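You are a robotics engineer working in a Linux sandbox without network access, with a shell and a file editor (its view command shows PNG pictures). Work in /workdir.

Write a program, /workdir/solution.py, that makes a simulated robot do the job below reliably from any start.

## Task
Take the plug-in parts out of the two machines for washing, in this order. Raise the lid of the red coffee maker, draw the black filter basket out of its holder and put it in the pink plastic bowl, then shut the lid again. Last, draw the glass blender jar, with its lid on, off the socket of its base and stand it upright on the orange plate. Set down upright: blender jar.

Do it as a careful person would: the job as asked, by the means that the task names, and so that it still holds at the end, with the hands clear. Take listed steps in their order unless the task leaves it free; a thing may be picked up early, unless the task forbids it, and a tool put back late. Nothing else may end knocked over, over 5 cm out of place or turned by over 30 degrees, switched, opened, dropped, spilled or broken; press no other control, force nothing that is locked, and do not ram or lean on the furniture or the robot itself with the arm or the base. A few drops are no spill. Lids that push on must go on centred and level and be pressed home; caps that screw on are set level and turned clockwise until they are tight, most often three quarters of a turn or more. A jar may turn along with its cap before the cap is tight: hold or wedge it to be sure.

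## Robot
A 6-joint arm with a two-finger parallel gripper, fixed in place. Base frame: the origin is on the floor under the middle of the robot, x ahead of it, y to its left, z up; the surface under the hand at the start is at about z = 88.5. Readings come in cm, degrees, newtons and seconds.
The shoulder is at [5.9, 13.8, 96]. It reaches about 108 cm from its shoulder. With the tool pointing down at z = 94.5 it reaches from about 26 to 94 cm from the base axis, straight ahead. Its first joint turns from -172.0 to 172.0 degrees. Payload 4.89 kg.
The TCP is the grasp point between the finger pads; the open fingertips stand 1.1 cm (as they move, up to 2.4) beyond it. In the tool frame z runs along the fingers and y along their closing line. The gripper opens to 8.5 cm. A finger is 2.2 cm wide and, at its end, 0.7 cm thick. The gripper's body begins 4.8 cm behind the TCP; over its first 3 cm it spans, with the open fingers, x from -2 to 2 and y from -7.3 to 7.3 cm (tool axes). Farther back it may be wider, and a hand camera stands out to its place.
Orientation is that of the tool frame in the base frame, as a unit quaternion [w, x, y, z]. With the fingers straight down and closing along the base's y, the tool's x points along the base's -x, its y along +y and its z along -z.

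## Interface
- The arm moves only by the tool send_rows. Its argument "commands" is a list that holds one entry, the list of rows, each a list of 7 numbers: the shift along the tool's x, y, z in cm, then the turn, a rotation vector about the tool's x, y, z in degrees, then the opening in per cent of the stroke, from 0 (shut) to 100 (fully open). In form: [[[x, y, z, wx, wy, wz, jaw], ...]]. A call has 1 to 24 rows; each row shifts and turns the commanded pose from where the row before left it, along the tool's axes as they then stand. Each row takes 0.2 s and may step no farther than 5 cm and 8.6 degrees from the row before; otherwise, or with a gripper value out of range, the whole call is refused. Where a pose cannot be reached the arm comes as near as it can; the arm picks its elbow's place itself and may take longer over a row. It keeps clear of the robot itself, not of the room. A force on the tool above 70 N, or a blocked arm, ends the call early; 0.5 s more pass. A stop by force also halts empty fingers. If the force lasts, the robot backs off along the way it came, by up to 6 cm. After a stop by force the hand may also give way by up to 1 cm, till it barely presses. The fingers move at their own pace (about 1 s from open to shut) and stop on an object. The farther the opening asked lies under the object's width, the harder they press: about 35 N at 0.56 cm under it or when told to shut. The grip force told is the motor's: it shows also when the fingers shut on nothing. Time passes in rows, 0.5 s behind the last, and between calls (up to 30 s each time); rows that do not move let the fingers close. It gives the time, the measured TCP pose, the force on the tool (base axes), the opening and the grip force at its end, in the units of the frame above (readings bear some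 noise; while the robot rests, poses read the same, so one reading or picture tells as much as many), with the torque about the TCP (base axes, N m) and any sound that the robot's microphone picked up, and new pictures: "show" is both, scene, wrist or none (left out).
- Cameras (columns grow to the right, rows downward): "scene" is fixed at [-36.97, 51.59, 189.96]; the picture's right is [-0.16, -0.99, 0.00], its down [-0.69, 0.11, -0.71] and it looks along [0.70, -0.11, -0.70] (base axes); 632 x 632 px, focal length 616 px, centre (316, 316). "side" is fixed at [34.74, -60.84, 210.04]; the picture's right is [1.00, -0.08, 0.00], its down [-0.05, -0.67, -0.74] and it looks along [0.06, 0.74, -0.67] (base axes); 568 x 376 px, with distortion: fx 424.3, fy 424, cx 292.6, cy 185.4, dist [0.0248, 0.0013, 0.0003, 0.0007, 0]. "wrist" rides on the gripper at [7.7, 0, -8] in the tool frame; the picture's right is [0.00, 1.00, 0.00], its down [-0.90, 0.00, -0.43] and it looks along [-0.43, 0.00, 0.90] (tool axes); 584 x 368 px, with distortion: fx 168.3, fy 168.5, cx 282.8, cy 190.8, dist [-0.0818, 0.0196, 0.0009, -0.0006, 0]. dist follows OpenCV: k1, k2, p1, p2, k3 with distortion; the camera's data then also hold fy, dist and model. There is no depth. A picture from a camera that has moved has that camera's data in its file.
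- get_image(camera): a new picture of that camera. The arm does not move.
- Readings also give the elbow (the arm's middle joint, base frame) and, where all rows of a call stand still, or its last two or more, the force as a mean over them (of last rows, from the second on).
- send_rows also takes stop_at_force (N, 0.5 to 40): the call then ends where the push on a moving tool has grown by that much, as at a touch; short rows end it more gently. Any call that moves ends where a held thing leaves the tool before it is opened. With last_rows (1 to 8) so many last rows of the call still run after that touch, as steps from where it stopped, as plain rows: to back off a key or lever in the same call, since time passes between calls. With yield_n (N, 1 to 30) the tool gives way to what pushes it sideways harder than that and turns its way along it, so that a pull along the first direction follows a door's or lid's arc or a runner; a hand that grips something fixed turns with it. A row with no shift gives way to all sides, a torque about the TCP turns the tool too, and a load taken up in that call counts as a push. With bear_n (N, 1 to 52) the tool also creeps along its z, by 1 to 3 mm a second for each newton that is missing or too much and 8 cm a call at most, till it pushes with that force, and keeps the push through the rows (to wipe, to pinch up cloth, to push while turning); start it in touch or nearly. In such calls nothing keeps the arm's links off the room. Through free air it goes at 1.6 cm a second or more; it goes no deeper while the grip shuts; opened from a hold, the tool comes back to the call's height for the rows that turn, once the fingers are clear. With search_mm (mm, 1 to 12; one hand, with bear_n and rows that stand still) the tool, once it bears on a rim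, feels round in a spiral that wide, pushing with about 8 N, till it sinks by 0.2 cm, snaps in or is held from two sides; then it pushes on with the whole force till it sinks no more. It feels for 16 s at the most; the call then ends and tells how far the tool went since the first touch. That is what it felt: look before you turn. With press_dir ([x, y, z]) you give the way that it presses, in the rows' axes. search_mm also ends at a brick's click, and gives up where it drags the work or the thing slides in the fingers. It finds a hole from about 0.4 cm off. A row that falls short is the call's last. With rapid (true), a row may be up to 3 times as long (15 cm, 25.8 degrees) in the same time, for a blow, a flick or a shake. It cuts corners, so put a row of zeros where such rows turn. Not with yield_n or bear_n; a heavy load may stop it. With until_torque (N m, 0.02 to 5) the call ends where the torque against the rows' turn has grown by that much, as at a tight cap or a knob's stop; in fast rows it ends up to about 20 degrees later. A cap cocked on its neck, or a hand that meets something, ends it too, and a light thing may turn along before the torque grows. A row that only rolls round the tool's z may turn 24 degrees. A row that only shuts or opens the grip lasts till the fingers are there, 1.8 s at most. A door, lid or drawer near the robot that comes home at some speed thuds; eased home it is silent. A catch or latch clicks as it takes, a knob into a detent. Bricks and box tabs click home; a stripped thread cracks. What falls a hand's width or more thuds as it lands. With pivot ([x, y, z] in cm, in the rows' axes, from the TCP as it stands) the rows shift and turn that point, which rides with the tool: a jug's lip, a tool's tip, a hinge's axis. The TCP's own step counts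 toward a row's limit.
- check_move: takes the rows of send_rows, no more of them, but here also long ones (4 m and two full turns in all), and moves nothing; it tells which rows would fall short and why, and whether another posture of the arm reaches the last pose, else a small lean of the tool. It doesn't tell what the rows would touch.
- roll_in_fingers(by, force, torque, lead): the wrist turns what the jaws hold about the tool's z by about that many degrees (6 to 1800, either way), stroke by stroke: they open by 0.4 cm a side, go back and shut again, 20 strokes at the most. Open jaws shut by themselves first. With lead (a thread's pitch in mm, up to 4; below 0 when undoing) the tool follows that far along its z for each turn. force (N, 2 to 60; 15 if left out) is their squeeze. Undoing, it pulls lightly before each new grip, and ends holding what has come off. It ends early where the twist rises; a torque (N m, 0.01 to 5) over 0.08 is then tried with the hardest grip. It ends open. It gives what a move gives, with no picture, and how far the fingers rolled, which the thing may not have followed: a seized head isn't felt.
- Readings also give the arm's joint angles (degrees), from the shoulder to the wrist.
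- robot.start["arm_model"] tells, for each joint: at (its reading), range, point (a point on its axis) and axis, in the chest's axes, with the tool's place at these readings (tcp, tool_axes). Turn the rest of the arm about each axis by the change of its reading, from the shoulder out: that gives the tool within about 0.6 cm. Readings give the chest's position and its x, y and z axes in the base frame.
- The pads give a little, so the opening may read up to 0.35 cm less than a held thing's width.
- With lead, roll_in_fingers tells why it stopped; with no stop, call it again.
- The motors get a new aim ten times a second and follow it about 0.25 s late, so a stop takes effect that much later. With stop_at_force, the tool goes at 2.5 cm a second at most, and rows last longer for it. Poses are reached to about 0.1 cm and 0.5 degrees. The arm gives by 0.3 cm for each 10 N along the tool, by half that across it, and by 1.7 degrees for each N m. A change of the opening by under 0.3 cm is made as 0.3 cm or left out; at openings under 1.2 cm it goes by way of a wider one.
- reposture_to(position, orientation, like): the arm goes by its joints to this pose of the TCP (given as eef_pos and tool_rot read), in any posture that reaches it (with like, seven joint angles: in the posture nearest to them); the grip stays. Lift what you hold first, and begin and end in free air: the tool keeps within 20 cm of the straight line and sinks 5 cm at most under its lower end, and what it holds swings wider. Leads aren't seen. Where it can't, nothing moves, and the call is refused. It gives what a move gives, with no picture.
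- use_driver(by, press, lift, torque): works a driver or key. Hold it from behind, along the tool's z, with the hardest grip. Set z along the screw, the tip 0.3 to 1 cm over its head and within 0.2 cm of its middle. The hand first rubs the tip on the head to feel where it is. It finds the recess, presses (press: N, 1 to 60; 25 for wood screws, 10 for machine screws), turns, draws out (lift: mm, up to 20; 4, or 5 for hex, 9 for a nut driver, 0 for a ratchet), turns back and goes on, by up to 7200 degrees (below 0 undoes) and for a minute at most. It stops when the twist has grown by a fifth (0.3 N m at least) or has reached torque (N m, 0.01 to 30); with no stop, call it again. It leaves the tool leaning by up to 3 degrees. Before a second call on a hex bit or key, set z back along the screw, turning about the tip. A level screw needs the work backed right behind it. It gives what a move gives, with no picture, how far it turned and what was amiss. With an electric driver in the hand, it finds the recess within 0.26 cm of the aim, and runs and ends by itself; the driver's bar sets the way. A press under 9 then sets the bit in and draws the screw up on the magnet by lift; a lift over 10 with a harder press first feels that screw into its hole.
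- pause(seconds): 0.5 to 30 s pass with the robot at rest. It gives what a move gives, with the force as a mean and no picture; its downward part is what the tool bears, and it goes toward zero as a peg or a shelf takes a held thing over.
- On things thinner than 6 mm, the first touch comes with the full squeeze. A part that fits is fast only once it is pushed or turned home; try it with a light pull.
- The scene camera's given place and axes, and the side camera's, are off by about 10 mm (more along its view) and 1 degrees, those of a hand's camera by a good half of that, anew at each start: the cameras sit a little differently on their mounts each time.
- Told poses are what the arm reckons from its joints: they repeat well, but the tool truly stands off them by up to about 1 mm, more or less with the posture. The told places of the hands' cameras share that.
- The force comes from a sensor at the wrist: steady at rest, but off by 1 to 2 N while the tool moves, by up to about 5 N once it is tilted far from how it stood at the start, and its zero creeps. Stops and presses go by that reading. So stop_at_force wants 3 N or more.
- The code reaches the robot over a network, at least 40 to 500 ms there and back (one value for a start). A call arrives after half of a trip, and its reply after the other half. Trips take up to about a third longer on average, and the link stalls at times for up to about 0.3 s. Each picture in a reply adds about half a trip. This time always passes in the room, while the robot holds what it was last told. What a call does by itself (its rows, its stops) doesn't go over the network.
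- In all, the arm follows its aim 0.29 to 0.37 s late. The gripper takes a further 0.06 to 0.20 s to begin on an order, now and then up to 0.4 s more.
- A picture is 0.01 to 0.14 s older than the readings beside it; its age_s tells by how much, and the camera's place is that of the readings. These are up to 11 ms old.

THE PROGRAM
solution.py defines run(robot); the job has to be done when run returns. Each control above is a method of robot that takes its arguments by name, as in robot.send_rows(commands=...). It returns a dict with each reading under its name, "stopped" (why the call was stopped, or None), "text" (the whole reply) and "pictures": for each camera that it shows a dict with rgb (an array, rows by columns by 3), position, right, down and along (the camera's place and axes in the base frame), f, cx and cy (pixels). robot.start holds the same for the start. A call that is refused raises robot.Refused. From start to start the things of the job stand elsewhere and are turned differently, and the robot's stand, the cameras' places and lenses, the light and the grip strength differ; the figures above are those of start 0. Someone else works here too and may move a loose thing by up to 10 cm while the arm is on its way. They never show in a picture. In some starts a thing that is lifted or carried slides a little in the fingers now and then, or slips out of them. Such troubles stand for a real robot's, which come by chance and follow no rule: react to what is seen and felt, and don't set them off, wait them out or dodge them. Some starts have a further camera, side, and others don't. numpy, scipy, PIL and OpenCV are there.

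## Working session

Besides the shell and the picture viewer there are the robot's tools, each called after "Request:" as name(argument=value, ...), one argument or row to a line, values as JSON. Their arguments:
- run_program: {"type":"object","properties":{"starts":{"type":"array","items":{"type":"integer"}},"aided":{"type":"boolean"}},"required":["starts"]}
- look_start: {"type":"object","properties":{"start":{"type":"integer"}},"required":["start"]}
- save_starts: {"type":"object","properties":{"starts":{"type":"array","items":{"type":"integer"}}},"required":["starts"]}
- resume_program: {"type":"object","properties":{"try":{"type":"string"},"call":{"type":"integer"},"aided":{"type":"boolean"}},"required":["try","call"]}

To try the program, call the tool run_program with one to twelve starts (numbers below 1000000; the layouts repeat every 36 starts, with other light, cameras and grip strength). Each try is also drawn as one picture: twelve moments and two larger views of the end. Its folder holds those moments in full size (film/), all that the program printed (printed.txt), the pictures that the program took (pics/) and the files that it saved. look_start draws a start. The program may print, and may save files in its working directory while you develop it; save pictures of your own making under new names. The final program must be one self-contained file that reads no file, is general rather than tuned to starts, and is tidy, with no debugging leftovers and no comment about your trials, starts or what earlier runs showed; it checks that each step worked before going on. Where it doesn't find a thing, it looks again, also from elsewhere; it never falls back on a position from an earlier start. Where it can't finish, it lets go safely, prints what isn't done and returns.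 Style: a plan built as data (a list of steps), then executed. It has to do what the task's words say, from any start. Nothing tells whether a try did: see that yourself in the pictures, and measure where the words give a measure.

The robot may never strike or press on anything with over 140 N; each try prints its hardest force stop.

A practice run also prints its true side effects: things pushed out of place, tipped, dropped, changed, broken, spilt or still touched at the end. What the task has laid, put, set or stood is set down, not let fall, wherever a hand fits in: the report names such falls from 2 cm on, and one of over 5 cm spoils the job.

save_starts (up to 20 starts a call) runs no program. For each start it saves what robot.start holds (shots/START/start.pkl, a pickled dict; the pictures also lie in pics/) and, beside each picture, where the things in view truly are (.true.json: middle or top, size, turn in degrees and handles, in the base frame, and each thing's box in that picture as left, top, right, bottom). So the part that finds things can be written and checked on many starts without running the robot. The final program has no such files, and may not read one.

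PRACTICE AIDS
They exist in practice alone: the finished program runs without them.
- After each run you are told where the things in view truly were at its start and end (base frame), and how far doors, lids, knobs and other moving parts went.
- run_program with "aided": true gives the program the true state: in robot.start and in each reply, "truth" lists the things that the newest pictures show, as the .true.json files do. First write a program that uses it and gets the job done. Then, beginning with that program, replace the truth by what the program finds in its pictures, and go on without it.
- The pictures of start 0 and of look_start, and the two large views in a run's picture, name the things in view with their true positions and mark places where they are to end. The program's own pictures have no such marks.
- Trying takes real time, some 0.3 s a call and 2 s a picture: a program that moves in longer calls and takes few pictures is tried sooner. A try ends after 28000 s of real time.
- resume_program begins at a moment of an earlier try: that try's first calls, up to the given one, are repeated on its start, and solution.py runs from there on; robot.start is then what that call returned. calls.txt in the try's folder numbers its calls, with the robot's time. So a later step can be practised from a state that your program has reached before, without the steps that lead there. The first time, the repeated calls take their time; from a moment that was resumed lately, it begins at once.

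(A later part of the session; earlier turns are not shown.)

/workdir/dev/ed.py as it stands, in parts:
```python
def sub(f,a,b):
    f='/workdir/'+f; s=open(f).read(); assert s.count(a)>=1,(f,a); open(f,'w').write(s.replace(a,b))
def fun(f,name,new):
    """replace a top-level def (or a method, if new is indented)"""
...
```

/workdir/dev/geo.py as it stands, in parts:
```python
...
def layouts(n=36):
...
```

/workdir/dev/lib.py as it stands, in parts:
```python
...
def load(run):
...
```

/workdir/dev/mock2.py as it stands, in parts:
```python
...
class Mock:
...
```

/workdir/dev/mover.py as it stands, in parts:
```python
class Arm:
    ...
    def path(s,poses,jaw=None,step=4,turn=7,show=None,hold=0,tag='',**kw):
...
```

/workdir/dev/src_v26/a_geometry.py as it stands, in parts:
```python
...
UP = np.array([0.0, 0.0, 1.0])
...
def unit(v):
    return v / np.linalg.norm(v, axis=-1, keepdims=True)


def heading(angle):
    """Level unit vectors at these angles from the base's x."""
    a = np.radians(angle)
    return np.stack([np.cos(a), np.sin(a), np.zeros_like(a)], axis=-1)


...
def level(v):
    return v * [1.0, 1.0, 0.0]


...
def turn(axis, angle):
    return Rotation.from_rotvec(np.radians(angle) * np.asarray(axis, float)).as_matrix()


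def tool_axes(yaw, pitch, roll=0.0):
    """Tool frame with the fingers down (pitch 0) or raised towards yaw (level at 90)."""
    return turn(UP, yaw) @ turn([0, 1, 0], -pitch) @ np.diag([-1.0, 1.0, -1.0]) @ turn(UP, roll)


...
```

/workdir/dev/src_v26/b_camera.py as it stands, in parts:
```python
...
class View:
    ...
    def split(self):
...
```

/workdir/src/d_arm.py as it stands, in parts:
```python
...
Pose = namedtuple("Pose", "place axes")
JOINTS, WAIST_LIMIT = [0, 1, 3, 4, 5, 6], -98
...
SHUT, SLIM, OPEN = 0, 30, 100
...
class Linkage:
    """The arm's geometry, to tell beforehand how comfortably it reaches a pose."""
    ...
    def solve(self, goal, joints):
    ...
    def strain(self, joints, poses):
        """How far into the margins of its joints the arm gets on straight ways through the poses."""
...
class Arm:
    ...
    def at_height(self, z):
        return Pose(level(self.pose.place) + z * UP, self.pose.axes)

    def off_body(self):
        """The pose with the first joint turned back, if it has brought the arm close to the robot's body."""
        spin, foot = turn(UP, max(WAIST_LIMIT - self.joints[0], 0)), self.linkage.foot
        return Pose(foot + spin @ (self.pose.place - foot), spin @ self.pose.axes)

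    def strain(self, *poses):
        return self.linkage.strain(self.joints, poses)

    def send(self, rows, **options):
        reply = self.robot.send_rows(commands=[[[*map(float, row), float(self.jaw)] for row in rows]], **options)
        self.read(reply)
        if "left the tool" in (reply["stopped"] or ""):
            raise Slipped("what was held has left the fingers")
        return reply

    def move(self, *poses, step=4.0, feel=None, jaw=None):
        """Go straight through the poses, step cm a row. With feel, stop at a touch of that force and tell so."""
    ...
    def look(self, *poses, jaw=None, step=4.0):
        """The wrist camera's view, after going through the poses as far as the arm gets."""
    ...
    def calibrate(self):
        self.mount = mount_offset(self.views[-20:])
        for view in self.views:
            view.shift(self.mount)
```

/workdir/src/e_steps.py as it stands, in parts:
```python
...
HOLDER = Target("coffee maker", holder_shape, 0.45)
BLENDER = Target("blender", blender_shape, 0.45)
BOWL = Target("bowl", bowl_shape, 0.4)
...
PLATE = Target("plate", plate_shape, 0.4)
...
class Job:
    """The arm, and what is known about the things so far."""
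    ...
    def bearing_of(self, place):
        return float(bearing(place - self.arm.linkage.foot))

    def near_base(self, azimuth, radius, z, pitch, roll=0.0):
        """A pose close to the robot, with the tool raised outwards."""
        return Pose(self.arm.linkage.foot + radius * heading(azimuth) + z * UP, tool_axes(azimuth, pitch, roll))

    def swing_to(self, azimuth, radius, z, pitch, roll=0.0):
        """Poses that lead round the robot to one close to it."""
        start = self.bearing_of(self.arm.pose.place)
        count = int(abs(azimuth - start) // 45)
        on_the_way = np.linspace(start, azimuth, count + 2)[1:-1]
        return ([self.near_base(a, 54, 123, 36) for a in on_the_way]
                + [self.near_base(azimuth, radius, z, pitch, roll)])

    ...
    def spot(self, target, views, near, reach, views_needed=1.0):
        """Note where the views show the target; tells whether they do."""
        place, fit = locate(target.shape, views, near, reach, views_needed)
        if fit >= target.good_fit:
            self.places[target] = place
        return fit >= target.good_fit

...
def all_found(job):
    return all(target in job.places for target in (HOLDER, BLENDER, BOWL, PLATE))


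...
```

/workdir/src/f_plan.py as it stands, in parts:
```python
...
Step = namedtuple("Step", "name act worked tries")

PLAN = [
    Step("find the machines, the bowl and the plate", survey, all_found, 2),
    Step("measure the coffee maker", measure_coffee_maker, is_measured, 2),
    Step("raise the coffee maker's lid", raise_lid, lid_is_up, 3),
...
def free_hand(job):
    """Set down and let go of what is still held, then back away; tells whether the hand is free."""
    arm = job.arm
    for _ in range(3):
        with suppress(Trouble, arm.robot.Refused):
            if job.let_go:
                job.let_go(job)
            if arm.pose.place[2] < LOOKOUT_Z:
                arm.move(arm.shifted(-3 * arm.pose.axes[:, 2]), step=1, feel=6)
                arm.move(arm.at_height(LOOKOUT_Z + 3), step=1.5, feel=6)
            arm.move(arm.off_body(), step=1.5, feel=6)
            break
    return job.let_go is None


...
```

View /workdir/runs/028_start74/film.png

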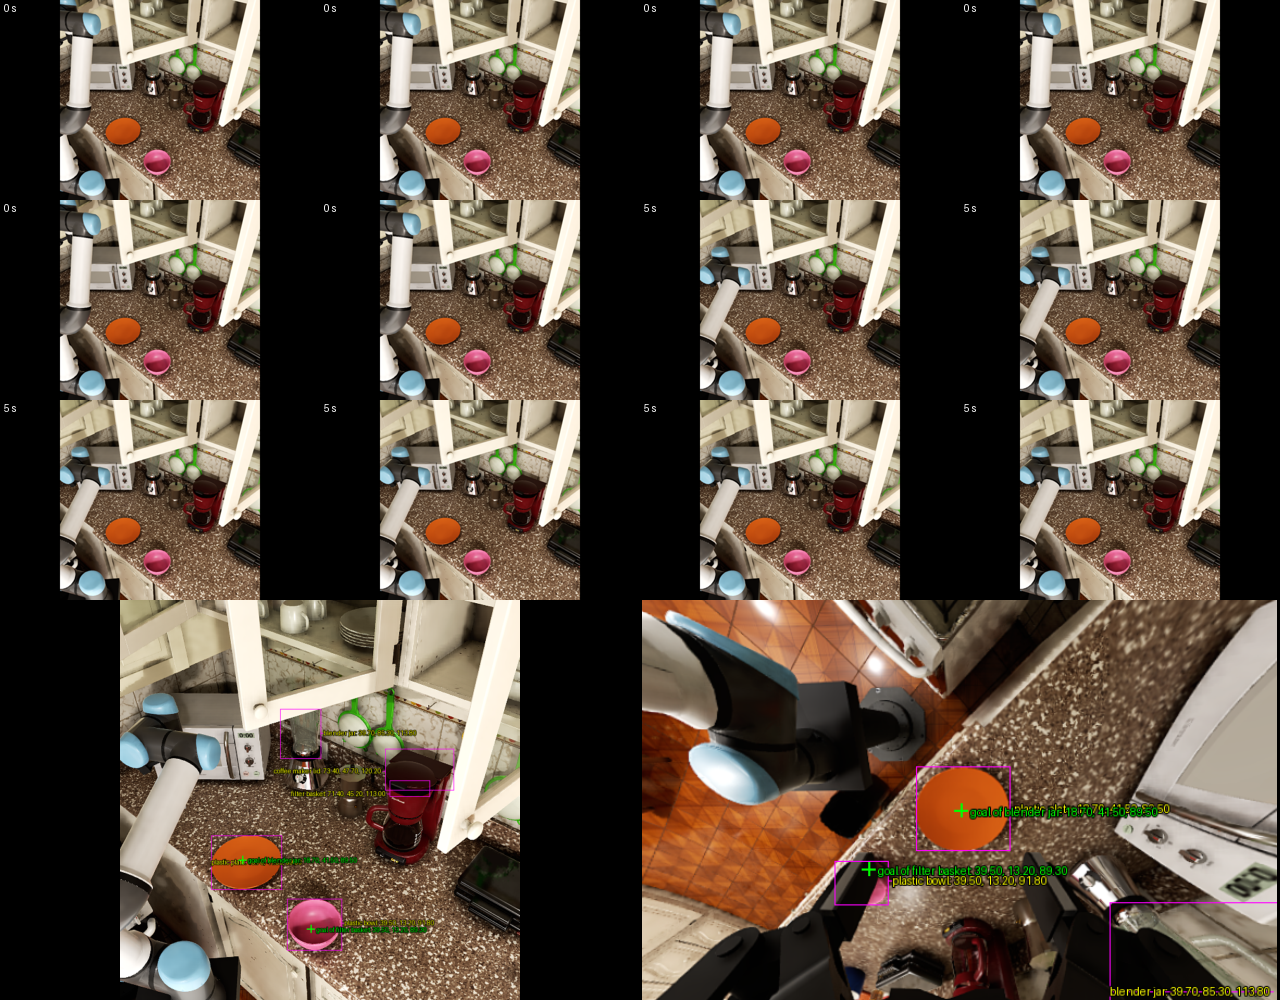

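```bash
cd /workdir; cat > /tmp/s.py <<'EOF'
import pickle,glob,numpy as np
for s in sorted(int(p.split('/')[-1]) for p in glob.glob('/workdir/shots/*')):
    d=pickle.load(open(f'/workdir/shots/{s}/start.pkl','rb'))
    print(s,s%36,d['eef_pos'],d['tool_rot'],d['joint angles'])
EOF
dev/py /tmp/s.py; for r in runs/025* runs/026* runs/024*; do echo $r $(grep -m1 "move<survey" $r/trace.txt | cut -c1-120); done; cat dev/geo.py | head -40
```

```text
0 0 [36.28, 13.69, 147.47] [0.0, 0.0, 1.0, 0.001] [0.5, -0.7, 0.0, 32.9, 32.2, 89.9, 0.5]
1 1 [38.0, 10.23, 122.96] [0.0, 0.0, 1.0, 0.0] [-5.8, -22.9, 0.0, 95.0, 72.2, 90.0, -5.8]
2 2 [48.43, -1.71, 122.97] [0.0, 0.0, 1.0, 0.0] [-20.7, -10.6, 0.0, 86.7, 76.2, 90.0, -20.7]
3 3 [38.1, 16.9, 122.93] [0.0, 0.0, 1.0, 0.0] [6.1, -19.1, 0.0, 92.8, 73.7, 90.0, 6.1]
4 4 [38.13, 11.27, 122.95] [0.0, 0.0, 1.0, 0.0] [-3.8, -22.2, 0.0, 94.7, 72.5, 90.0, -3.8]
5 5 [33.45, 19.64, 147.47] [-0.001, 0.0, 1.0, 0.001] [12.1, 0.1, 0.0, 32.1, 32.1, 89.9, 12.1]
6 6 [33.58, 19.32, 147.51] [0.0, 0.001, 1.0, 0.002] [11.4, 0.1, 0.0, 32.0, 32.1, 89.8, 11.5]
7 7 [31.24, -23.02, 147.5] [0.002, 0.001, 1.0, 0.0] [-65.6, 0.7, 0.0, 31.5, 32.2, 89.9, -65.5]
8 8 [31.23, -23.01, 147.52] [0.002, 0.001, 1.0, -0.001] [-65.6, 0.7, 0.0, 31.4, 32.2, 89.9, -65.5]
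9 9 [51.02, 15.96, 122.94] [0.0, 0.0, 1.0, 0.0] [3.2, -3.2, 0.0, 80.3, 77.1, 90.0, 3.2]
10 10 [64.01, 2.26, 106.81] [0.0, 0.001, 1.0, 0.0] [-11.1, 10.7, 0.0, 89.3, 99.9, 90.0, -11.0]
11 11 [31.84, -22.18, 147.46] [0.0, 0.0, 1.0, 0.0] [-63.8, 0.6, 0.0, 31.6, 32.2, 90.0, -63.9]
12 12 [29.84, -24.82, 147.49] [0.002, 0.0, 1.0, -0.001] [-69.2, 1.0, 0.0, 31.1, 32.3, 89.9, -69.2]
13 13 [38.23, 13.41, 122.98] [0.0, 0.0, 1.0, 0.0] [0.0, -21.0, 0.0, 94.0, 73.0, 90.0, 0.0]
14 14 [27.06, -27.83, 147.46] [0.0, 0.002, 1.0, -0.001] [-75.4, 1.8, 0.0, 30.3, 32.2, 90.1, -75.2]
15 15 [50.77, 8.13, 122.91] [0.0, 0.0, 1.0, 0.0] [-6.8, -6.3, 0.0, 83.2, 76.9, 90.0, -6.8]
16 16 [32.05, 21.92, 147.47] [0.0, -0.001, 1.0, 0.001] [16.8, 0.6, 0.0, 31.6, 32.2, 89.9, 16.7]
17 17 [32.07, -21.82, 147.5] [0.0, 0.001, 1.0, 0.0] [-63.1, 0.5, 0.0, 31.7, 32.2, 90.0, -63.1]
18 18 [32.72, -20.86, 147.46] [0.0, 0.0, 1.0, 0.0] [-61.3, 0.3, 0.0, 31.9, 32.2, 90.0, -61.3]
19 19 [37.7, 8.06, 122.94] [0.0, 0.0, 1.0, 0.0] [-10.0, -24.1, 0.0, 95.8, 71.6, 90.0, -10.0]
20 20 [50.73, 20.27, 122.88] [-0.001, 0.0, 1.0, 0.0] [8.5, -1.3, 0.0, 78.7, 77.3, 90.0, 8.5]
21 21 [30.91, -23.59, 147.41] [0.0, 0.0, 1.0, 0.001] [-66.5, 0.9, 0.0, 31.3, 32.2, 90.0, -66.5]
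22 22 [38.05, 10.54, 122.92] [0.0, 0.0, 1.0, 0.0] [-5.2, -22.7, 0.0, 95.0, 72.3, 90.0, -5.2]
23 23 [34.03, 18.69, 147.48] [0.001, 0.0, 1.0, 0.0] [10.3, 0.0, 0.0, 32.3, 32.3, 90.0, 10.3]
24 24 [32.88, 20.61, 147.48] [0.0, 0.0, 1.0, 0.0] [14.2, 0.3, 0.0, 31.9, 32.2, 90.0, 14.2]
25 25 [38.17, 6.78, 147.54] [0.001, 0.001, 1.0, 0.001] [-12.2, -1.2, 0.0, 33.2, 32.2, 89.9, -12.2]
26 26 [51.02, 10.19, 122.94] [0.0, 0.0, 1.0, 0.0] [-4.1, -5.4, 0.0, 82.4, 77.0, 90.0, -4.2]
27 27 [37.99, 10.1, 122.95] [0.0, 0.0, 1.0, 0.0] [-6.0, -22.9, 0.0, 95.1, 72.1, 90.0, -6.0]
28 28 [34.31, -18.08, 147.46] [0.0, 0.0, 1.0, 0.0] [-56.1, -0.1, 0.0, 32.3, 32.2, 90.0, -56.1]
29 29 [37.18, 21.93, 122.97] [0.0, 0.0, 1.0, -0.001] [14.6, -16.5, 0.0, 91.1, 74.6, 90.1, 14.6]
30 30 [34.68, -17.59, 147.47] [0.0, 0.001, 1.0, 0.0] [-55.0, -0.1, 0.0, 32.4, 32.3, 90.0, -55.0]
31 31 [63.73, 0.8, 106.81] [0.0, 0.0, 1.0, 0.0] [-12.6, 10.2, 0.0, 89.8, 100.1, 90.0, -12.7]
32 32 [64.77, 7.27, 106.72] [-0.001, -0.001, 1.0, 0.0] [-6.0, 12.3, 0.0, 87.3, 99.6, 90.0, -6.1]
33 33 [64.76, 7.04, 106.78] [0.0, 0.0, 1.0, 0.0] [-6.2, 12.2, 0.0, 87.4, 99.6, 90.0, -6.3]
34 34 [36.62, -12.91, 147.45] [0.0, 0.001, 1.0, 0.001] [-46.7, -0.7, 0.0, 33.0, 32.2, 90.0, -46.6]
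35 35 [36.95, -11.83, 147.46] [0.0, 0.001, 1.0, 0.0] [-44.8, -0.8, 0.0, 33.0, 32.2, 90.0, -44.7]
36 0 [5.39, 38.42, 147.48] [0.0, 0.0, 1.0, 0.0] [70.5, 7.7, 0.0, 23.4, 31.1, 90.0, 70.5]
37 1 [34.16, 18.42, 147.44] [-0.001, 0.001, 1.0, 0.001] [9.6, 0.0, 0.0, 32.3, 32.2, 89.9, 9.7]
38 2 [48.41, -1.68, 122.94] [0.0, 0.0, 1.0, 0.0] [-20.7, -10.6, 0.0, 86.7, 76.2, 90.0, -20.7]
39 3 [50.88, 18.2, 122.96] [0.0, -0.001, 1.0, 0.0] [6.0, -2.3, 0.0, 79.4, 77.2, 90.0, 5.9]
74 2 [5.45, 38.43, 147.44] [0.0, 0.0, 1.0, 0.0] [70.4, 7.8, 0.0, 23.4, 31.1, 90.0, 70.4]
75 3 [24.11, 30.4, 147.45] [0.0, 0.0, 1.0, 0.0] [37.0, 2.6, 0.0, 29.5, 32.1, 90.0, 37.0]
runs/025_start52 1 2s move<survey p[34.1 18.66 120.07] F[-0.1 -0.3 0.9] M[0.04 -0.02 0.02] w8.52 q[10 -24 100 76 90 10]
runs/025_start53 1 1s move<survey p[38.05 10.37 119.98] F[0.1 0.0 0.3] M[0.0 0.01 0.01] w8.53 q[-6 -24 100 76 90 -5]
runs/025_start54 1 2s move<survey p[34.38 17.86 120.06] F[0.0 -0.1 0.1] M[0.02 -0.01 0.01] w8.51 q[9 -24 100 76 90 9]
runs/025_start55 1 1s move<survey p[37.72 8.04 119.96] F[0.0 -0.1 0.1] M[0.03 0.0 0.02] w8.53 q[-10 -25 101 76 90 -10]
runs/025_start56 1 1s move<survey p[50.75 20.19 120.01] F[-0.2 -0.1 0.5] M[0.03 -0.03 0.01] w8.50 q[8 -2 84 81 90 8]
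runs/025_start57 1 2s move<survey p[30.54 -23.88 120.07] F[0.0 -0.4 0.4] M[0.07 -0.01 0.0] w8.51 q[-67 -23 99 76 90 -67]
runs/025_start58 1 1s move<survey p[38.07 10.51 119.99] F[0.2 -0.3 -0.2] M[0.06 0.04 0.01] w8.53 q[-5 -24 100 76 90 -5]
runs/025_start59 1 2s move<survey p[34.48 -17.65 120.01] F[0.0 -0.3 0.5] M[0.04 -0.01 0.0] w8.52 q[-55 -24 100 76 90 -55]
runs/025_start60 1 1s move<survey p[38.21 11.77 119.99] F[-0.2 0.5 -0.2] M[-0.08 -0.01 0.01] w8.53 q[-3 -23 100 77 90 -3]
runs/025_start61 1 1s move<survey p[50.61 6.66 120.0] F[0.0 -0.3 0.6] M[0.04 0.02 0.02] w8.51 q[-9 -8 89 81 90 -9]
runs/025_start62 1 2s move<survey p[35.21 15.98 120.03] F[0.0 0.2 0.4] M[-0.04 -0.01 0.02] w8.53 q[5 -24 100 76 90 5]
runs/025_start63 1 2s move<survey p[33.0 20.46 120.04] F[-0.8 -0.1 0.3] M[0.02 -0.11 0.01] w8.52 q[14 -23 100 76 90 14]
runs/026_start38 1 2s move<survey p[48.43 -1.69 119.99] F[0.5 -0.4 -0.9] M[0.06 0.07 0.01] w8.53 q[-21 -11 92 80 90 -21]
runs/026_start45 1 1s move<survey p[51.12 15.98 119.97] F[0.3 -0.6 -0.5] M[0.1 0.06 0.01] w8.51 q[3 -4 85 81 90 3]
runs/026_start47 1 2s move<survey p[38.78 0.63 120.01] F[-0.1 0.1 -0.2] M[-0.03 -0.01 -0.02] w8.53 q[-23 -25 101 76 90 -23]
runs/026_start48 1 2s move<survey p[34.86 17.1 120.02] F[0.1 -0.4 0.7] M[0.07 0.02 0.0] w8.53 q[7 -24 100 76 90 7]
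runs/026_start49 1 2s move<survey p[28.09 -26.64 120.04] F[0.6 0.1 0.4] M[0.0 0.07 0.01] w8.52 q[-73 -22 99 77 90 -73]
runs/026_start50 1 1s move<survey p[37.92 9.05 119.99] F[-0.1 0.2 -0.2] M[-0.05 -0.02 0.0] w8.52 q[-8 -24 100 76 90 -8]
runs/024_start10 1 2s move<survey p[64.01 2.28 120.0] F[0.2 0.2 0.0] M[-0.03 0.03 -0.01] w8.53 q[-11 10 70 81 90 -11]
runs/024_start39 1 1s move<survey p[50.91 18.2 120.01] F[0.1 -0.3 0.6] M[0.04 0.0 0.0] w8.52 q[6 -3 84 82 90 6]
runs/024_start40 1 2s move<survey p[34.85 -16.78 120.05] F[-0.1 0.0 0.2] M[0.01 -0.06 0.01] w8.51 q[-54 -24 100 76 90 -54]
runs/024_start41 1 2s move<survey p[25.31 -29.35 119.95] F[-0.5 0.3 0.1] M[-0.06 -0.05 0.0] w8.53 q[-79 -22 99 77 90 -79]
runs/024_start43 1 2s move<survey p[38.79 1.15 120.03] F[0.3 0.0 0.9] M[0.01 0.04 0.01] w8.53 q[-22 -25 101 75 90 -22]
runs/024_start44 1 2s move<survey p[35.87 14.68 120.01] F[0.3 0.0 0.0] M[0.02 0.02 0.02] w8.51 q[2 -24 100 76 90 2]
runs/024_start45 1 1s move<survey p[51.11 15.98 119.94] F[0.0 -0.5 -0.3] M[0.08 0.01 0.01] w8.51 q[3 -4 85 82 90 3]
runs/024_start48 1 2s move<survey p[34.87 17.05 120.07] F[0.4 -0.2 0.8] M[0.03 0.06 0.0] w8.53 q[7 -24 100 76 90 7]
runs/024_start49 1 2s move<survey p[28.16 -26.67 120.03] F[1.0 0.0 0.3] M[0.0 0.13 0.0] w8.52 q[-73 -22 99 77 90 -73]
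runs/024_start50 1 1s move<survey p[37.92 9.05 119.99] F[-0.1 0.2 -0.2] M[-0.05 -0.02 0.0] w8.52 q[-8 -24 100 76 90 -8]
from base import *
import json,glob
np.set_printoptions(precision=1,suppress=True,linewidth=170)
def layouts(n=36):
    out=[]
    for s in range(n):
        d=pickle.load(open(f'../shots/{s}/start.pkl','rb')); th={}
        for f in glob.glob(f'../shots/{s}/pics/*.true.json'):
            for t in json.load(open(f))['things']: th[t['name']]=t
        b=th['filter basket']; yaw=b['yaw']+84; O=np.array(b['centre'])*[1,1,0]
        out.append(dict(s=s,d=d,th=th,yaw=yaw,O=O,W=(lambda O,yaw:(lambda x,y,z:O+Rz(yaw)@[x,y,z]))(O,yaw),L=(lambda O,yaw:(lambda P:(P-O)@Rz(yaw)))(O,yaw)))
    return out
def hand(h):
    e=1.1+np.sqrt(5.75**2-(h-.55)**2)-4.4; t=h/4.25
    prof=[(h+.8,e,1.1),(h+1.0,e-3.3,1.1),(h+3.2,e-5.0,1.7),(6.2+.6*t,-6.4-2.3*t,1.8),(3.8,-9,3.0),(3.8,-14,3.8)]
    P=[]
    for a,b in zip(prof,prof[1:]):
        for u in np.linspace(0,1,8):
            y,z,w=np.array(a)*(1-u)+np.array(b)*u
            P+=[(x,s*y,z) for x in(-w,0,w) for s in(-1,1)]
    P+=[(x,y,z) for x in (6.5,9.9) for y in(-1.6,1.6) for z in(-8,-10,-11.6)]+[(-5.8,y,z) for y in(-2,2) for z in(-8,-12)]
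    return np.array(P)
if __name__=='__main__':
  J=np.array([6.5,49,0]); bar=J+9.4*Rz(108)[:,0]
  for pitch in (65,55,45,38):
    for dl in (0,10,20,30):
        row=[]
        for zg in (117,119):
            R=tool(18-dl,pitch); cj=9;cm=9
            for h,back in ((0.8,0),(1.4,0),(1.4,2),(1.4,4)):
                P=hand(h)@R.T+bar+[0,0,zg]-(0.5+back)*R[:,2]
                r=np.linalg.norm(P[:,:2]-J[:2],axis=1); z=P[:,2]
                cj=min(cj,np.min(np.hypot(np.maximum(z-126.3,0),np.maximum(r-np.where(z>125,6.5,4.45+(z-106)*.074),0))))
                Q=(P-[-4.5,61.5,114.3])@Rz(38); cm=min(cm,np.min(np.linalg.norm(np.c_[np.maximum(-Q[:,0],0),np.maximum(-Q[:,1],0),np.maximum(Q[:,2],0)],axis=1)))
            row+=[cj,cm]
        print(pitch,dl,np.array(row))
  Ls=layouts()
  for pitch,dl in ((55,15),(45,20),(45,30),(38,25)):
    qs=[]
    for l in Ls:
```

```bash
cd /workdir; cat > /tmp/s.py <<'EOF'
from lib import *
from geo import layouts
for l in layouts():
    k=Linkage(l['d']); print(l['s'],round(l['yaw']),l['L'](k.foot)[:2].round(),end=' | ')
print(k.foot,k.low,k.high)
EOF
dev/py /tmp/s.py
```

```text
0 45 [-83.   9.] | 1 0 [-76.  19.] | 2 45 [-78.  14.] | 3 45 [-78.  19.] | 4 0 [-76.  14.] | 5 0 [-82.  19.] | 6 0 [-82.  13.] | 7 0 [-77.  24.] | 8 0 [-76.  19.] | 9 -45 [-73.  23.] | 10 0 [-72.  18.] | 11 0 [-76.  23.] | 12 0 [-77.  18.] | 13 0 [-76.  13.] | 14 0 [-82.  19.] | 15 0 [-76.  14.] | 16 0 [-76.  14.] | 17 0 [-77.  14.] | 18 0 [-81.  18.] | 19 0 [-81.  24.] | 20 -45 [-73.  18.] | 21 0 [-76.  19.] | 22 0 [-76.  19.] | 23 0 [-77.  19.] | 24 0 [-76.  14.] | 25 0 [-76.  24.] | 26 0 [-82.  14.] | 27 0 [-77.  18.] | 28 0 [-71.  13.] | 29 0 [-72.  24.] | 30 0 [-77.  19.] | 31 0 [-71.  23.] | 32 0 [-72.  19.] | 33 0 [-71.  19.] | 34 0 [-71.  14.] | 35 0 [-76.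  13.] | [ 6. -0.  0.] [-170.  -95.    2.  -66. -170. -175.] [170. 112. 164. 273. 170. 175.]
```

Request:
save_starts(
  starts=[3600,3602,3603,3609,3620,3636,3638,3639,3645,3656,3672,3674,3675,3681,3692,3708,3710,3711,3717,3728],
)

```text
shots/3600: start.pkl, pics/000_scene.true.json, pics/000_wrist.true.json, pics/000_side.true.json
shots/3602: start.pkl, pics/000_scene.true.json, pics/000_wrist.true.json, pics/000_side.true.json
shots/3603: start.pkl, pics/000_scene.true.json, pics/000_wrist.true.json, pics/000_side.true.json
shots/3609: start.pkl, pics/000_scene.true.json, pics/000_wrist.true.json, pics/000_side.true.json
shots/3620: start.pkl, pics/000_scene.true.json, pics/000_wrist.true.json, pics/000_side.true.json
shots/3636: start.pkl, pics/000_scene.true.json, pics/000_wrist.true.json, pics/000_side.true.json
shots/3638: start.pkl, pics/000_scene.true.json, pics/000_wrist.true.json, pics/000_side.true.json
shots/3639: start.pkl, pics/000_scene.true.json, pics/000_wrist.true.json, pics/000_side.true.json
shots/3645: start.pkl, pics/000_scene.true.json, pics/000_wrist.true.json, pics/000_side.true.json
shots/3656: start.pkl, pics/000_scene.true.json, pics/000_wrist.true.json, pics/000_side.true.json
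shots/3672: start.pkl, pics/000_scene.true.json, pics/000_wrist.true.json, pics/000_side.true.json
shots/3674: start.pkl, pics/000_scene.true.json, pics/000_wrist.true.json, pics/000_side.true.json
shots/3675: start.pkl, pics/000_scene.true.json, pics/000_wrist.true.json, pics/000_side.true.json
shots/3681: start.pkl, pics/000_scene.true.json, pics/000_wrist.true.json, pics/000_side.true.json
shots/3692: start.pkl, pics/000_scene.true.json, pics/000_wrist.true.json, pics/000_side.true.json
shots/3708: start.pkl, pics/000_scene.true.json, pics/000_wrist.true.json, pics/000_side.true.json
shots/3710: start.pkl, pics/000_scene.true.json, pics/000_wrist.true.json, pics/000_side.true.json
shots/3711: start.pkl, pics/000_scene.true.json, pics/000_wrist.true.json, pics/000_side.true.json
shots/3717: start.pkl, pics/000_scene.true.json, pics/000_wrist.true.json, pics/000_side.true.json
shots/3728: start.pkl, pics/000_scene.true.json, pics/000_wrist.true.json, pics/000_side.true.json
```

```bash
cd /workdir; cat > dev/poses.py <<'EOF'
import pickle,glob,sys,numpy as np
lo=int(sys.argv[1])
for s in sorted((int(p.split('/')[-1]) for p in glob.glob('/workdir/shots/*')),key=lambda s:(s%36,s)):
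    if s<lo: continue
    d=pickle.load(open(f'/workdir/shots/{s}/start.pkl','rb')); p=d['eef_pos']
    print(s,'L%d'%(s%36),'r%.0f az%.0f z%.0f'%(np.hypot(*p[:2]),np.degrees(np.arctan2(p[1],p[0])),p[2]),np.round(d['tool_rot'],1).tolist(),np.round(d['joint angles']).astype(int).tolist())
EOF
dev/py poses.py 3000; cmp solution.py dev/final_v27.py && echo same
```

```text
3600 L0 r43 az28 z123 [0.0, 0.0, 1.0, 0.0] [12, -17, 0, 92, 74, 90, 12]
3636 L0 r39 az61 z147 [0.0, 0.0, 1.0, 0.0] [48, 4, 0, 28, 32, 90, 48]
3672 L0 r39 az-1 z148 [0.0, 0.0, 1.0, -0.0] [-26, -1, 0, 33, 32, 90, -26]
3708 L0 r43 az28 z123 [0.0, 0.0, 1.0, 0.0] [12, -17, 0, 92, 74, 90, 12]
3602 L2 r48 az-2 z123 [0.0, 0.0, 1.0, 0.0] [-21, -10, 0, 87, 76, 90, -21]
3638 L2 r36 az4 z123 [0.0, 0.0, 1.0, 0.0] [-21, -28, 0, 97, 70, 90, -21]
3674 L2 r47 az24 z147 [-0.0, 0.0, 1.0, 0.0] [8, 16, 0, 11, 27, 90, 8]
3710 L2 r39 az80 z147 [0.0, 0.0, 1.0, 0.0] [69, 7, 0, 24, 31, 90, 69]
3603 L3 r54 az20 z123 [-0.0, 0.0, 1.0, 0.0] [6, -2, 0, 79, 77, 90, 6]
3639 L3 r39 az76 z147 [0.0, -0.0, 1.0, -0.0] [64, 7, 0, 25, 32, 90, 64]
3675 L3 r39 az47 z147 [0.0, 0.0, 1.0, 0.0] [32, 2, 0, 30, 32, 90, 32]
3711 L3 r48 az-5 z123 [0.0, 0.0, 1.0, 0.0] [-24, -12, 0, 88, 76, 90, -24]
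3609 L9 r39 az-13 z147 [0.0, 0.0, 1.0, 0.0] [-40, -1, 0, 33, 32, 90, -40]
3645 L9 r54 az17 z123 [0.0, 0.0, 1.0, 0.0] [3, -3, 0, 80, 77, 90, 3]
3681 L9 r54 az17 z123 [0.0, 0.0, 1.0, 0.0] [3, -3, 0, 80, 77, 90, 3]
3717 L9 r54 az17 z123 [0.0, 0.0, 1.0, 0.0] [3, -3, 0, 80, 77, 90, 3]
3620 L20 r55 az22 z123 [0.0, 0.0, 1.0, 0.0] [9, -1, 0, 79, 77, 90, 8]
3656 L20 r55 az22 z123 [0.0, 0.0, 1.0, -0.0] [8, -1, 0, 79, 77, 90, 8]
3692 L20 r55 az22 z123 [0.0, 0.0, 1.0, 0.0] [9, -1, 0, 79, 77, 90, 9]
3728 L20 r55 az22 z123 [0.0, 0.0, 1.0, 0.0] [9, -1, 0, 79, 77, 90, 9]
same
```

```bash
cd /workdir; cat > /tmp/e3.py <<'EOF'
from ed import *
fun('src/d_arm.py','off_body','''    def waist_turn(self, low, high):
        """Poses through which the first joint alone turns into this range."""
        waist, foot = self.joints[0], self.linkage.foot
        spins = [turn(UP, angle) for angle in np.linspace(0, np.clip(waist, low, high) - waist, 5)[1:]]
        return [Pose(foot + spin @ (self.pose.place - foot), spin @ self.pose.axes) for spin in spins]
''')
sub('src/f_plan.py','arm.move(arm.off_body(), step=1.5, feel=6)','arm.move(*arm.waist_turn(WAIST_LIMIT, np.inf), step=1.5, feel=6)')
fun('src/e_steps.py','survey','''def come_down(job):
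    """Sink between the cupboard doors, moving out only to stay off the robot's body, and swing to the front."""
    arm = job.arm
    outward = unit(level(arm.pose.place - arm.linkage.foot))
    for z in np.linspace(arm.pose.place[2], 120, 5)[1:]:
        options = {out: Pose(arm.at_height(z).place + out * outward, arm.pose.axes) for out in range(9)}
        arm.move(options[min(options, key=lambda out: arm.strain(options[out]) + out)], jaw=OPEN)
    arm.move(*arm.waist_turn(-80, 10))
    arm.move(job.near_base(job.bearing_of(arm.pose.place), 48, 122, 35))


def is_under_cupboards(job):
    return job.arm.pose.place[2] < 124


def survey(job):
    """Sweep the counter with the wrist camera, and more widely for what is still missing."""
    arm = job.arm
    way = 1 if job.bearing_of(arm.pose.place) < 0 else -1
    # azimuth, radius, z, pitch, roll
    sweeps = [[(-40, 52, 133, 64, 0), (0, 52, 133, 64, 0), (40, 52, 133, 64, 0),
               (25, 44, 120, 20, 35), (-25, 44, 120, 20, -35)],
              [(-60, 51, 120, 22, 0), (-20, 52, 129, 55, 0), (20, 52, 129, 55, 0), (60, 51, 120, 22, 0)],
              [(60, 57, 130, 64, 0), (0, 44, 120, 10, 0), (-60, 57, 130, 64, 0)]]
    for sweep in sweeps:
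        for azimuth, *lookout in sweep:
            arm.look(*job.swing_to(way * azimuth, *lookout))
        arm.calibrate()
        for target, views_needed in ((HOLDER, 1.5), (BLENDER, 1.5), (BOWL, 0.7), (PLATE, 0.7)):
            job.spot(target, arm.views, arm.linkage.foot + 30 * heading(0), 90, views_needed)
        if all_found(job):
            return
''')
sub('src/f_plan.py','PLAN = [\n','PLAN = [\n    Step("bring the hand down to the counter", come_down, is_under_cupboards, 2),\n')
EOF
dev/py /tmp/e3.py; dev/build.sh
cat > dev/mock4.py <<'EOF'
# the opening move from all kinds of start poses, and all the sweeps
import mock2, lib, sys, io, contextlib, copy, numpy as np
from mock2 import *
Ls=layouts()
lib.View=FakeView; lib.mount_offset=lambda v:np.zeros(6)
def go(l,r,az,z,sweeps=False):
    m=Mock(l); goal=Pose(r*heading(az)+z*UP,tool_axes(0,0)); q=m.k.solve(goal,np.array([az-20,-5,60,55,90,az-20.]))
    if q is None or q[0]<-112 or q[1]<np.interp(q[0],[25,30,35,45,75,120],[-60,-31,-21,-17,-15,3]): return None
    m.q=q; m.pose=goal; st=dict(l['d']); x,y,zz,w=Rotation.from_matrix(goal.axes).as_quat()
    st.update({'eef_pos':goal.place.tolist(),'tool_rot':[w,x,y,zz],'joint angles':[q[0],q[1],0,*q[2:]]}); m.start=st
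    job=Job(m); path=[]; send=m.send_rows
    def spy(**k):
        out=send(**k); path.append(m.pose.place.copy()); return out
    m.send_rows=spy
    come_down(job)
    outs=[round(float(np.linalg.norm(level(p-goal.place))),1) for p in path[:4]]
    if sweeps:
        lib.locate=lambda *a:(np.zeros(3),0); survey(job)
    R=np.array([x for w,x in m.rec],float); lim=np.interp(R[:,2],[25,30,35,45,75,120],[-60,-31,-21,-17,-15,3])
    return dict(q1=round(q[0]),outs=outs,ok=bool(R[:,0].all()),dq=round(R[:,1].max()),body=round((R[:,3]-lim).min(),1),q1min=round(R[:,2].min()),top=R[-1,8].round(1),topS=np.array([x[8] for w,x in m.rec if w=='survey']+[0]).max().round(1),clear=R[:,9:17].min(0).round().tolist())
for r,z in ((38.8,147.5),(47,147.3),(36,123),(43,123),(54,123),(64,106.8)):
    for az in (-75,-50,-20,20,35,47,60,82,100):
        o=go(Ls[2],r,az,z)
        if o: print(r,z,az,*[o[k] for k in ('q1','outs','ok','dq','body','q1min','top')])
for i in (2,9,20,29,31,0):
    for az in (-30,30): print('sweeps',i,az,go(Ls[i],38.8,az,147.5,True))
EOF
dev/py mock4.py
```

```text
1231 solution.py
38.8 147.5 -75 -105 [0.0, 0.0, 0.0, 0.0] True 16 37.2 -105 148.6
38.8 147.5 -50 -80 [0.0, 0.0, 0.0, 0.0] True 15 36.6 -84 148.6
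38.8 147.5 -20 -47 [0.0, 0.0, 0.0, 0.0] True 14 35.3 -49 148.6
38.8 147.5 20 0 [0.0, 0.0, 0.0, 0.0] True 14 35.3 0 148.6
38.8 147.5 35 18 [0.0, 0.0, 0.0, 0.0] True 14 36.1 10 148.6
38.8 147.5 47 32 [0.0, 0.0, 0.0, 0.0] True 15 5.7 9 148.6
38.8 147.5 60 47 [0.0, 0.0, 3.0, 5.0] True 15 3.2 6 148.6
38.8 147.5 82 70 [0.0, 0.0, 2.0, 4.0] True 17 3.4 5 148.6
38.8 147.5 100 89 [0.0, 2.0, 5.0, 7.0] True 19 3.3 3 148.6
47 147.3 -50 -74 [0.0, 0.0, 0.0, 0.0] True 29 37.6 -80 148.6
47 147.3 -20 -42 [0.0, 0.0, 0.0, 0.0] True 20 37.6 -46 148.6
47 147.3 20 4 [0.0, 0.0, 0.0, 0.0] True 20 37.6 0 148.6
47 147.3 35 21 [0.0, 0.0, 0.0, 0.0] True 22 37.6 5 148.6
47 147.3 47 35 [0.0, 0.0, 0.0, 0.0] True 27 11.1 5 148.6
36 123 -75 -107 [0.0, 0.0, 0.0, 0.0] True 8 36.3 -107 148.6
36 123 -50 -83 [0.0, 0.0, 0.0, 0.0] True 8 34.4 -83 148.6
36 123 -20 -50 [0.0, 0.0, 0.0, 0.0] True 8 31.4 -50 148.6
36 123 20 -2 [0.0, 0.0, 0.0, 0.0] True 7 31.4 -2 148.6
36 123 35 16 [0.0, 0.0, 0.0, 0.0] True 6 32.6 10 148.6
36 123 47 30 [0.0, 0.0, 0.0, 0.0] True 5 4.5 10 148.6
43 123 -75 -102 [0.0, 0.0, 0.0, 0.0] True 8 37.6 -102 148.6
43 123 -50 -77 [0.0, 0.0, 0.0, 0.0] True 7 37.6 -82 148.6
43 123 -20 -44 [0.0, 0.0, 0.0, 0.0] True 9 37.5 -47 148.6
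43 123 20 2 [0.0, 0.0, 0.0, 0.0] True 8 37.5 0 148.6
43 123 35 20 [0.0, 0.0, 0.0, 0.0] True 5 37.6 7 148.6
43 123 47 33 [0.0, 0.0, 0.0, 0.0] True 6 8.1 7 148.6
43 123 60 48 [0.0, 0.0, 0.0, 0.0] True 7 2.5 6 148.6
43 123 82 72 [0.0, 0.0, 0.0, 0.0] True 7 3.9 5 148.6
43 123 100 90 [0.0, 0.0, 0.0, 0.0] True 8 0.4 4 148.6
54 123 -75 -96 [0.0, 0.0, 0.0, 0.0] True 7 37.6 -96 148.6
54 123 -50 -71 [0.0, 0.0, 0.0, 0.0] True 6 37.6 -78 148.6
54 123 -20 -39 [0.0, 0.0, 0.0, 0.0] True 7 37.6 -46 148.6
54 123 20 6 [0.0, 0.0, 0.0, 0.0] True 7 37.6 -1 148.6
54 123 35 23 [0.0, 0.0, 0.0, 0.0] True 6 37.6 3 148.6
54 123 47 37 [0.0, 0.0, 0.0, 0.0] True 7 19.7 2 148.6
54 123 60 51 [0.0, 0.0, 0.0, 0.0] True 7 17.5 2 148.6
54 123 82 74 [0.0, 0.0, 0.0, 0.0] True 8 18.9 1 148.6
54 123 100 92 [0.0, 0.0, 0.0, 0.0] True 8 14.9 1 148.6
64 106.8 -75 -93 [0.0, 0.0, 0.0, 0.0] True 7 37.6 -93 148.6
64 106.8 -50 -67 [0.0, 0.0, 0.0, 0.0] True 6 37.6 -77 148.6
64 106.8 -20 -35 [0.0, 0.0, 0.0, 0.0] True 8 37.6 -45 148.6
64 106.8 20 9 [0.0, 0.0, 0.0, 0.0] True 8 37.6 -1 148.6
64 106.8 35 25 [0.0, 0.0, 0.0, 0.0] True 6 37.6 0 148.6
64 106.8 47 38 [0.0, 0.0, 0.0, 0.0] True 7 32.4 0 148.6
64 106.8 60 52 [0.0, 0.0, 0.0, 0.0] True 8 30.9 0 148.6
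64 106.8 82 75 [0.0, 0.0, 0.0, 0.0] True 8 32.5 -1 148.6
64 106.8 100 93 [0.0, 0.0, 0.0, 0.0] True 8 28.0 -1 148.6
sweeps 2 -30 {'q1': -59, 'outs': [0.0, 0.0, 0.0, 0.0], 'ok': True, 'dq': 14, 'body': np.float64(3.3), 'q1min': -82, 'top': np.float64(146.6), 'topS': np.int64(0), 'clear': [15.0, 27.0, 26.0, 37.0, 46.0, 53.0, 28.0, 36.0]}
sweeps 2 30 {'q1': 12, 'outs': [0.0, 0.0, 0.0, 0.0], 'ok': True, 'dq': 14, 'body': np.float64(5.1), 'q1min': -82, 'top': np.float64(146.6), 'topS': np.int64(0), 'clear': [15.0, 27.0, 26.0, 37.0, 46.0, 53.0, 28.0, 36.0]}
sweeps 9 -30 {'q1': -59, 'outs': [0.0, 0.0, 0.0, 0.0], 'ok': True, 'dq': 14, 'body': np.float64(3.3), 'q1min': -82, 'top': np.float64(146.6), 'topS': np.int64(0), 'clear': [12.0, 22.0, 22.0, 24.0, 11.0, 44.0, 32.0, 36.0]}
sweeps 9 30 {'q1': 12, 'outs': [0.0, 0.0, 0.0, 0.0], 'ok': True, 'dq': 14, 'body': np.float64(5.1), 'q1min': -82, 'top': np.float64(146.6), 'topS': np.int64(0), 'clear': [12.0, 22.0, 22.0, 24.0, 11.0, 44.0, 32.0, 36.0]}
sweeps 20 -30 {'q1': -59, 'outs': [0.0, 0.0, 0.0, 0.0], 'ok': True, 'dq': 14, 'body': np.float64(3.3), 'q1min': -82, 'top': np.float64(146.6), 'topS': np.int64(0), 'clear': [11.0, 23.0, 21.0, 27.0, 16.0, 46.0, 31.0, 36.0]}
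sweeps 20 30 {'q1': 12, 'outs': [0.0, 0.0, 0.0, 0.0], 'ok': True, 'dq': 14, 'body': np.float64(5.1), 'q1min': -82, 'top': np.float64(146.6), 'topS': np.int64(0), 'clear': [11.0, 23.0, 21.0, 27.0, 16.0, 46.0, 31.0, 36.0]}
sweeps 29 -30 {'q1': -58, 'outs': [0.0, 0.0, 0.0, 0.0], 'ok': True, 'dq': 14, 'body': np.float64(3.3), 'q1min': -82, 'top': np.float64(146.6), 'topS': np.int64(0), 'clear': [12.0, 21.0, 20.0, 22.0, 14.0, 43.0, 28.0, 36.0]}
sweeps 29 30 {'q1': 12, 'outs': [0.0, 0.0, 0.0, 0.0], 'ok': True, 'dq': 14, 'body': np.float64(5.1), 'q1min': -82, 'top': np.float64(146.6), 'topS': np.int64(0), 'clear': [12.0, 21.0, 20.0, 22.0, 14.0, 43.0, 28.0, 36.0]}
sweeps 31 -30 {'q1': -59, 'outs': [0.0, 0.0, 0.0, 0.0], 'ok': True, 'dq': 14, 'body': np.float64(3.3), 'q1min': -82, 'top': np.float64(146.6), 'topS': np.int64(0), 'clear': [12.0, 21.0, 20.0, 22.0, 14.0, 43.0, 35.0, 36.0]}
sweeps 31 30 {'q1': 12, 'outs': [0.0, 0.0, 0.0, 0.0], 'ok': True, 'dq': 14, 'body': np.float64(5.1), 'q1min': -82, 'top': np.float64(146.6), 'topS': np.int64(0), 'clear': [12.0, 21.0, 20.0, 22.0, 14.0, 43.0, 35.0, 36.0]}
sweeps 0 -30 {'q1': -59, 'outs': [0.0, 0.0, 0.0, 0.0], 'ok': True, 'dq': 14, 'body': np.float64(3.3), 'q1min': -82, 'top': np.float64(146.6), 'topS': np.int64(0), 'clear': [19.0, 33.0, 31.0, 43.0, 51.0, 59.0, 34.0, 36.0]}
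sweeps 0 30 {'q1': 12, 'outs': [0.0, 0.0, 0.0, 0.0], 'ok': True, 'dq': 14, 'body': np.float64(5.1), 'q1min': -82, 'top': np.float64(146.6), 'topS': np.int64(0), 'clear': [19.0, 33.0, 32.0, 43.0, 51.0, 59.0, 34.0, 36.0]}
```

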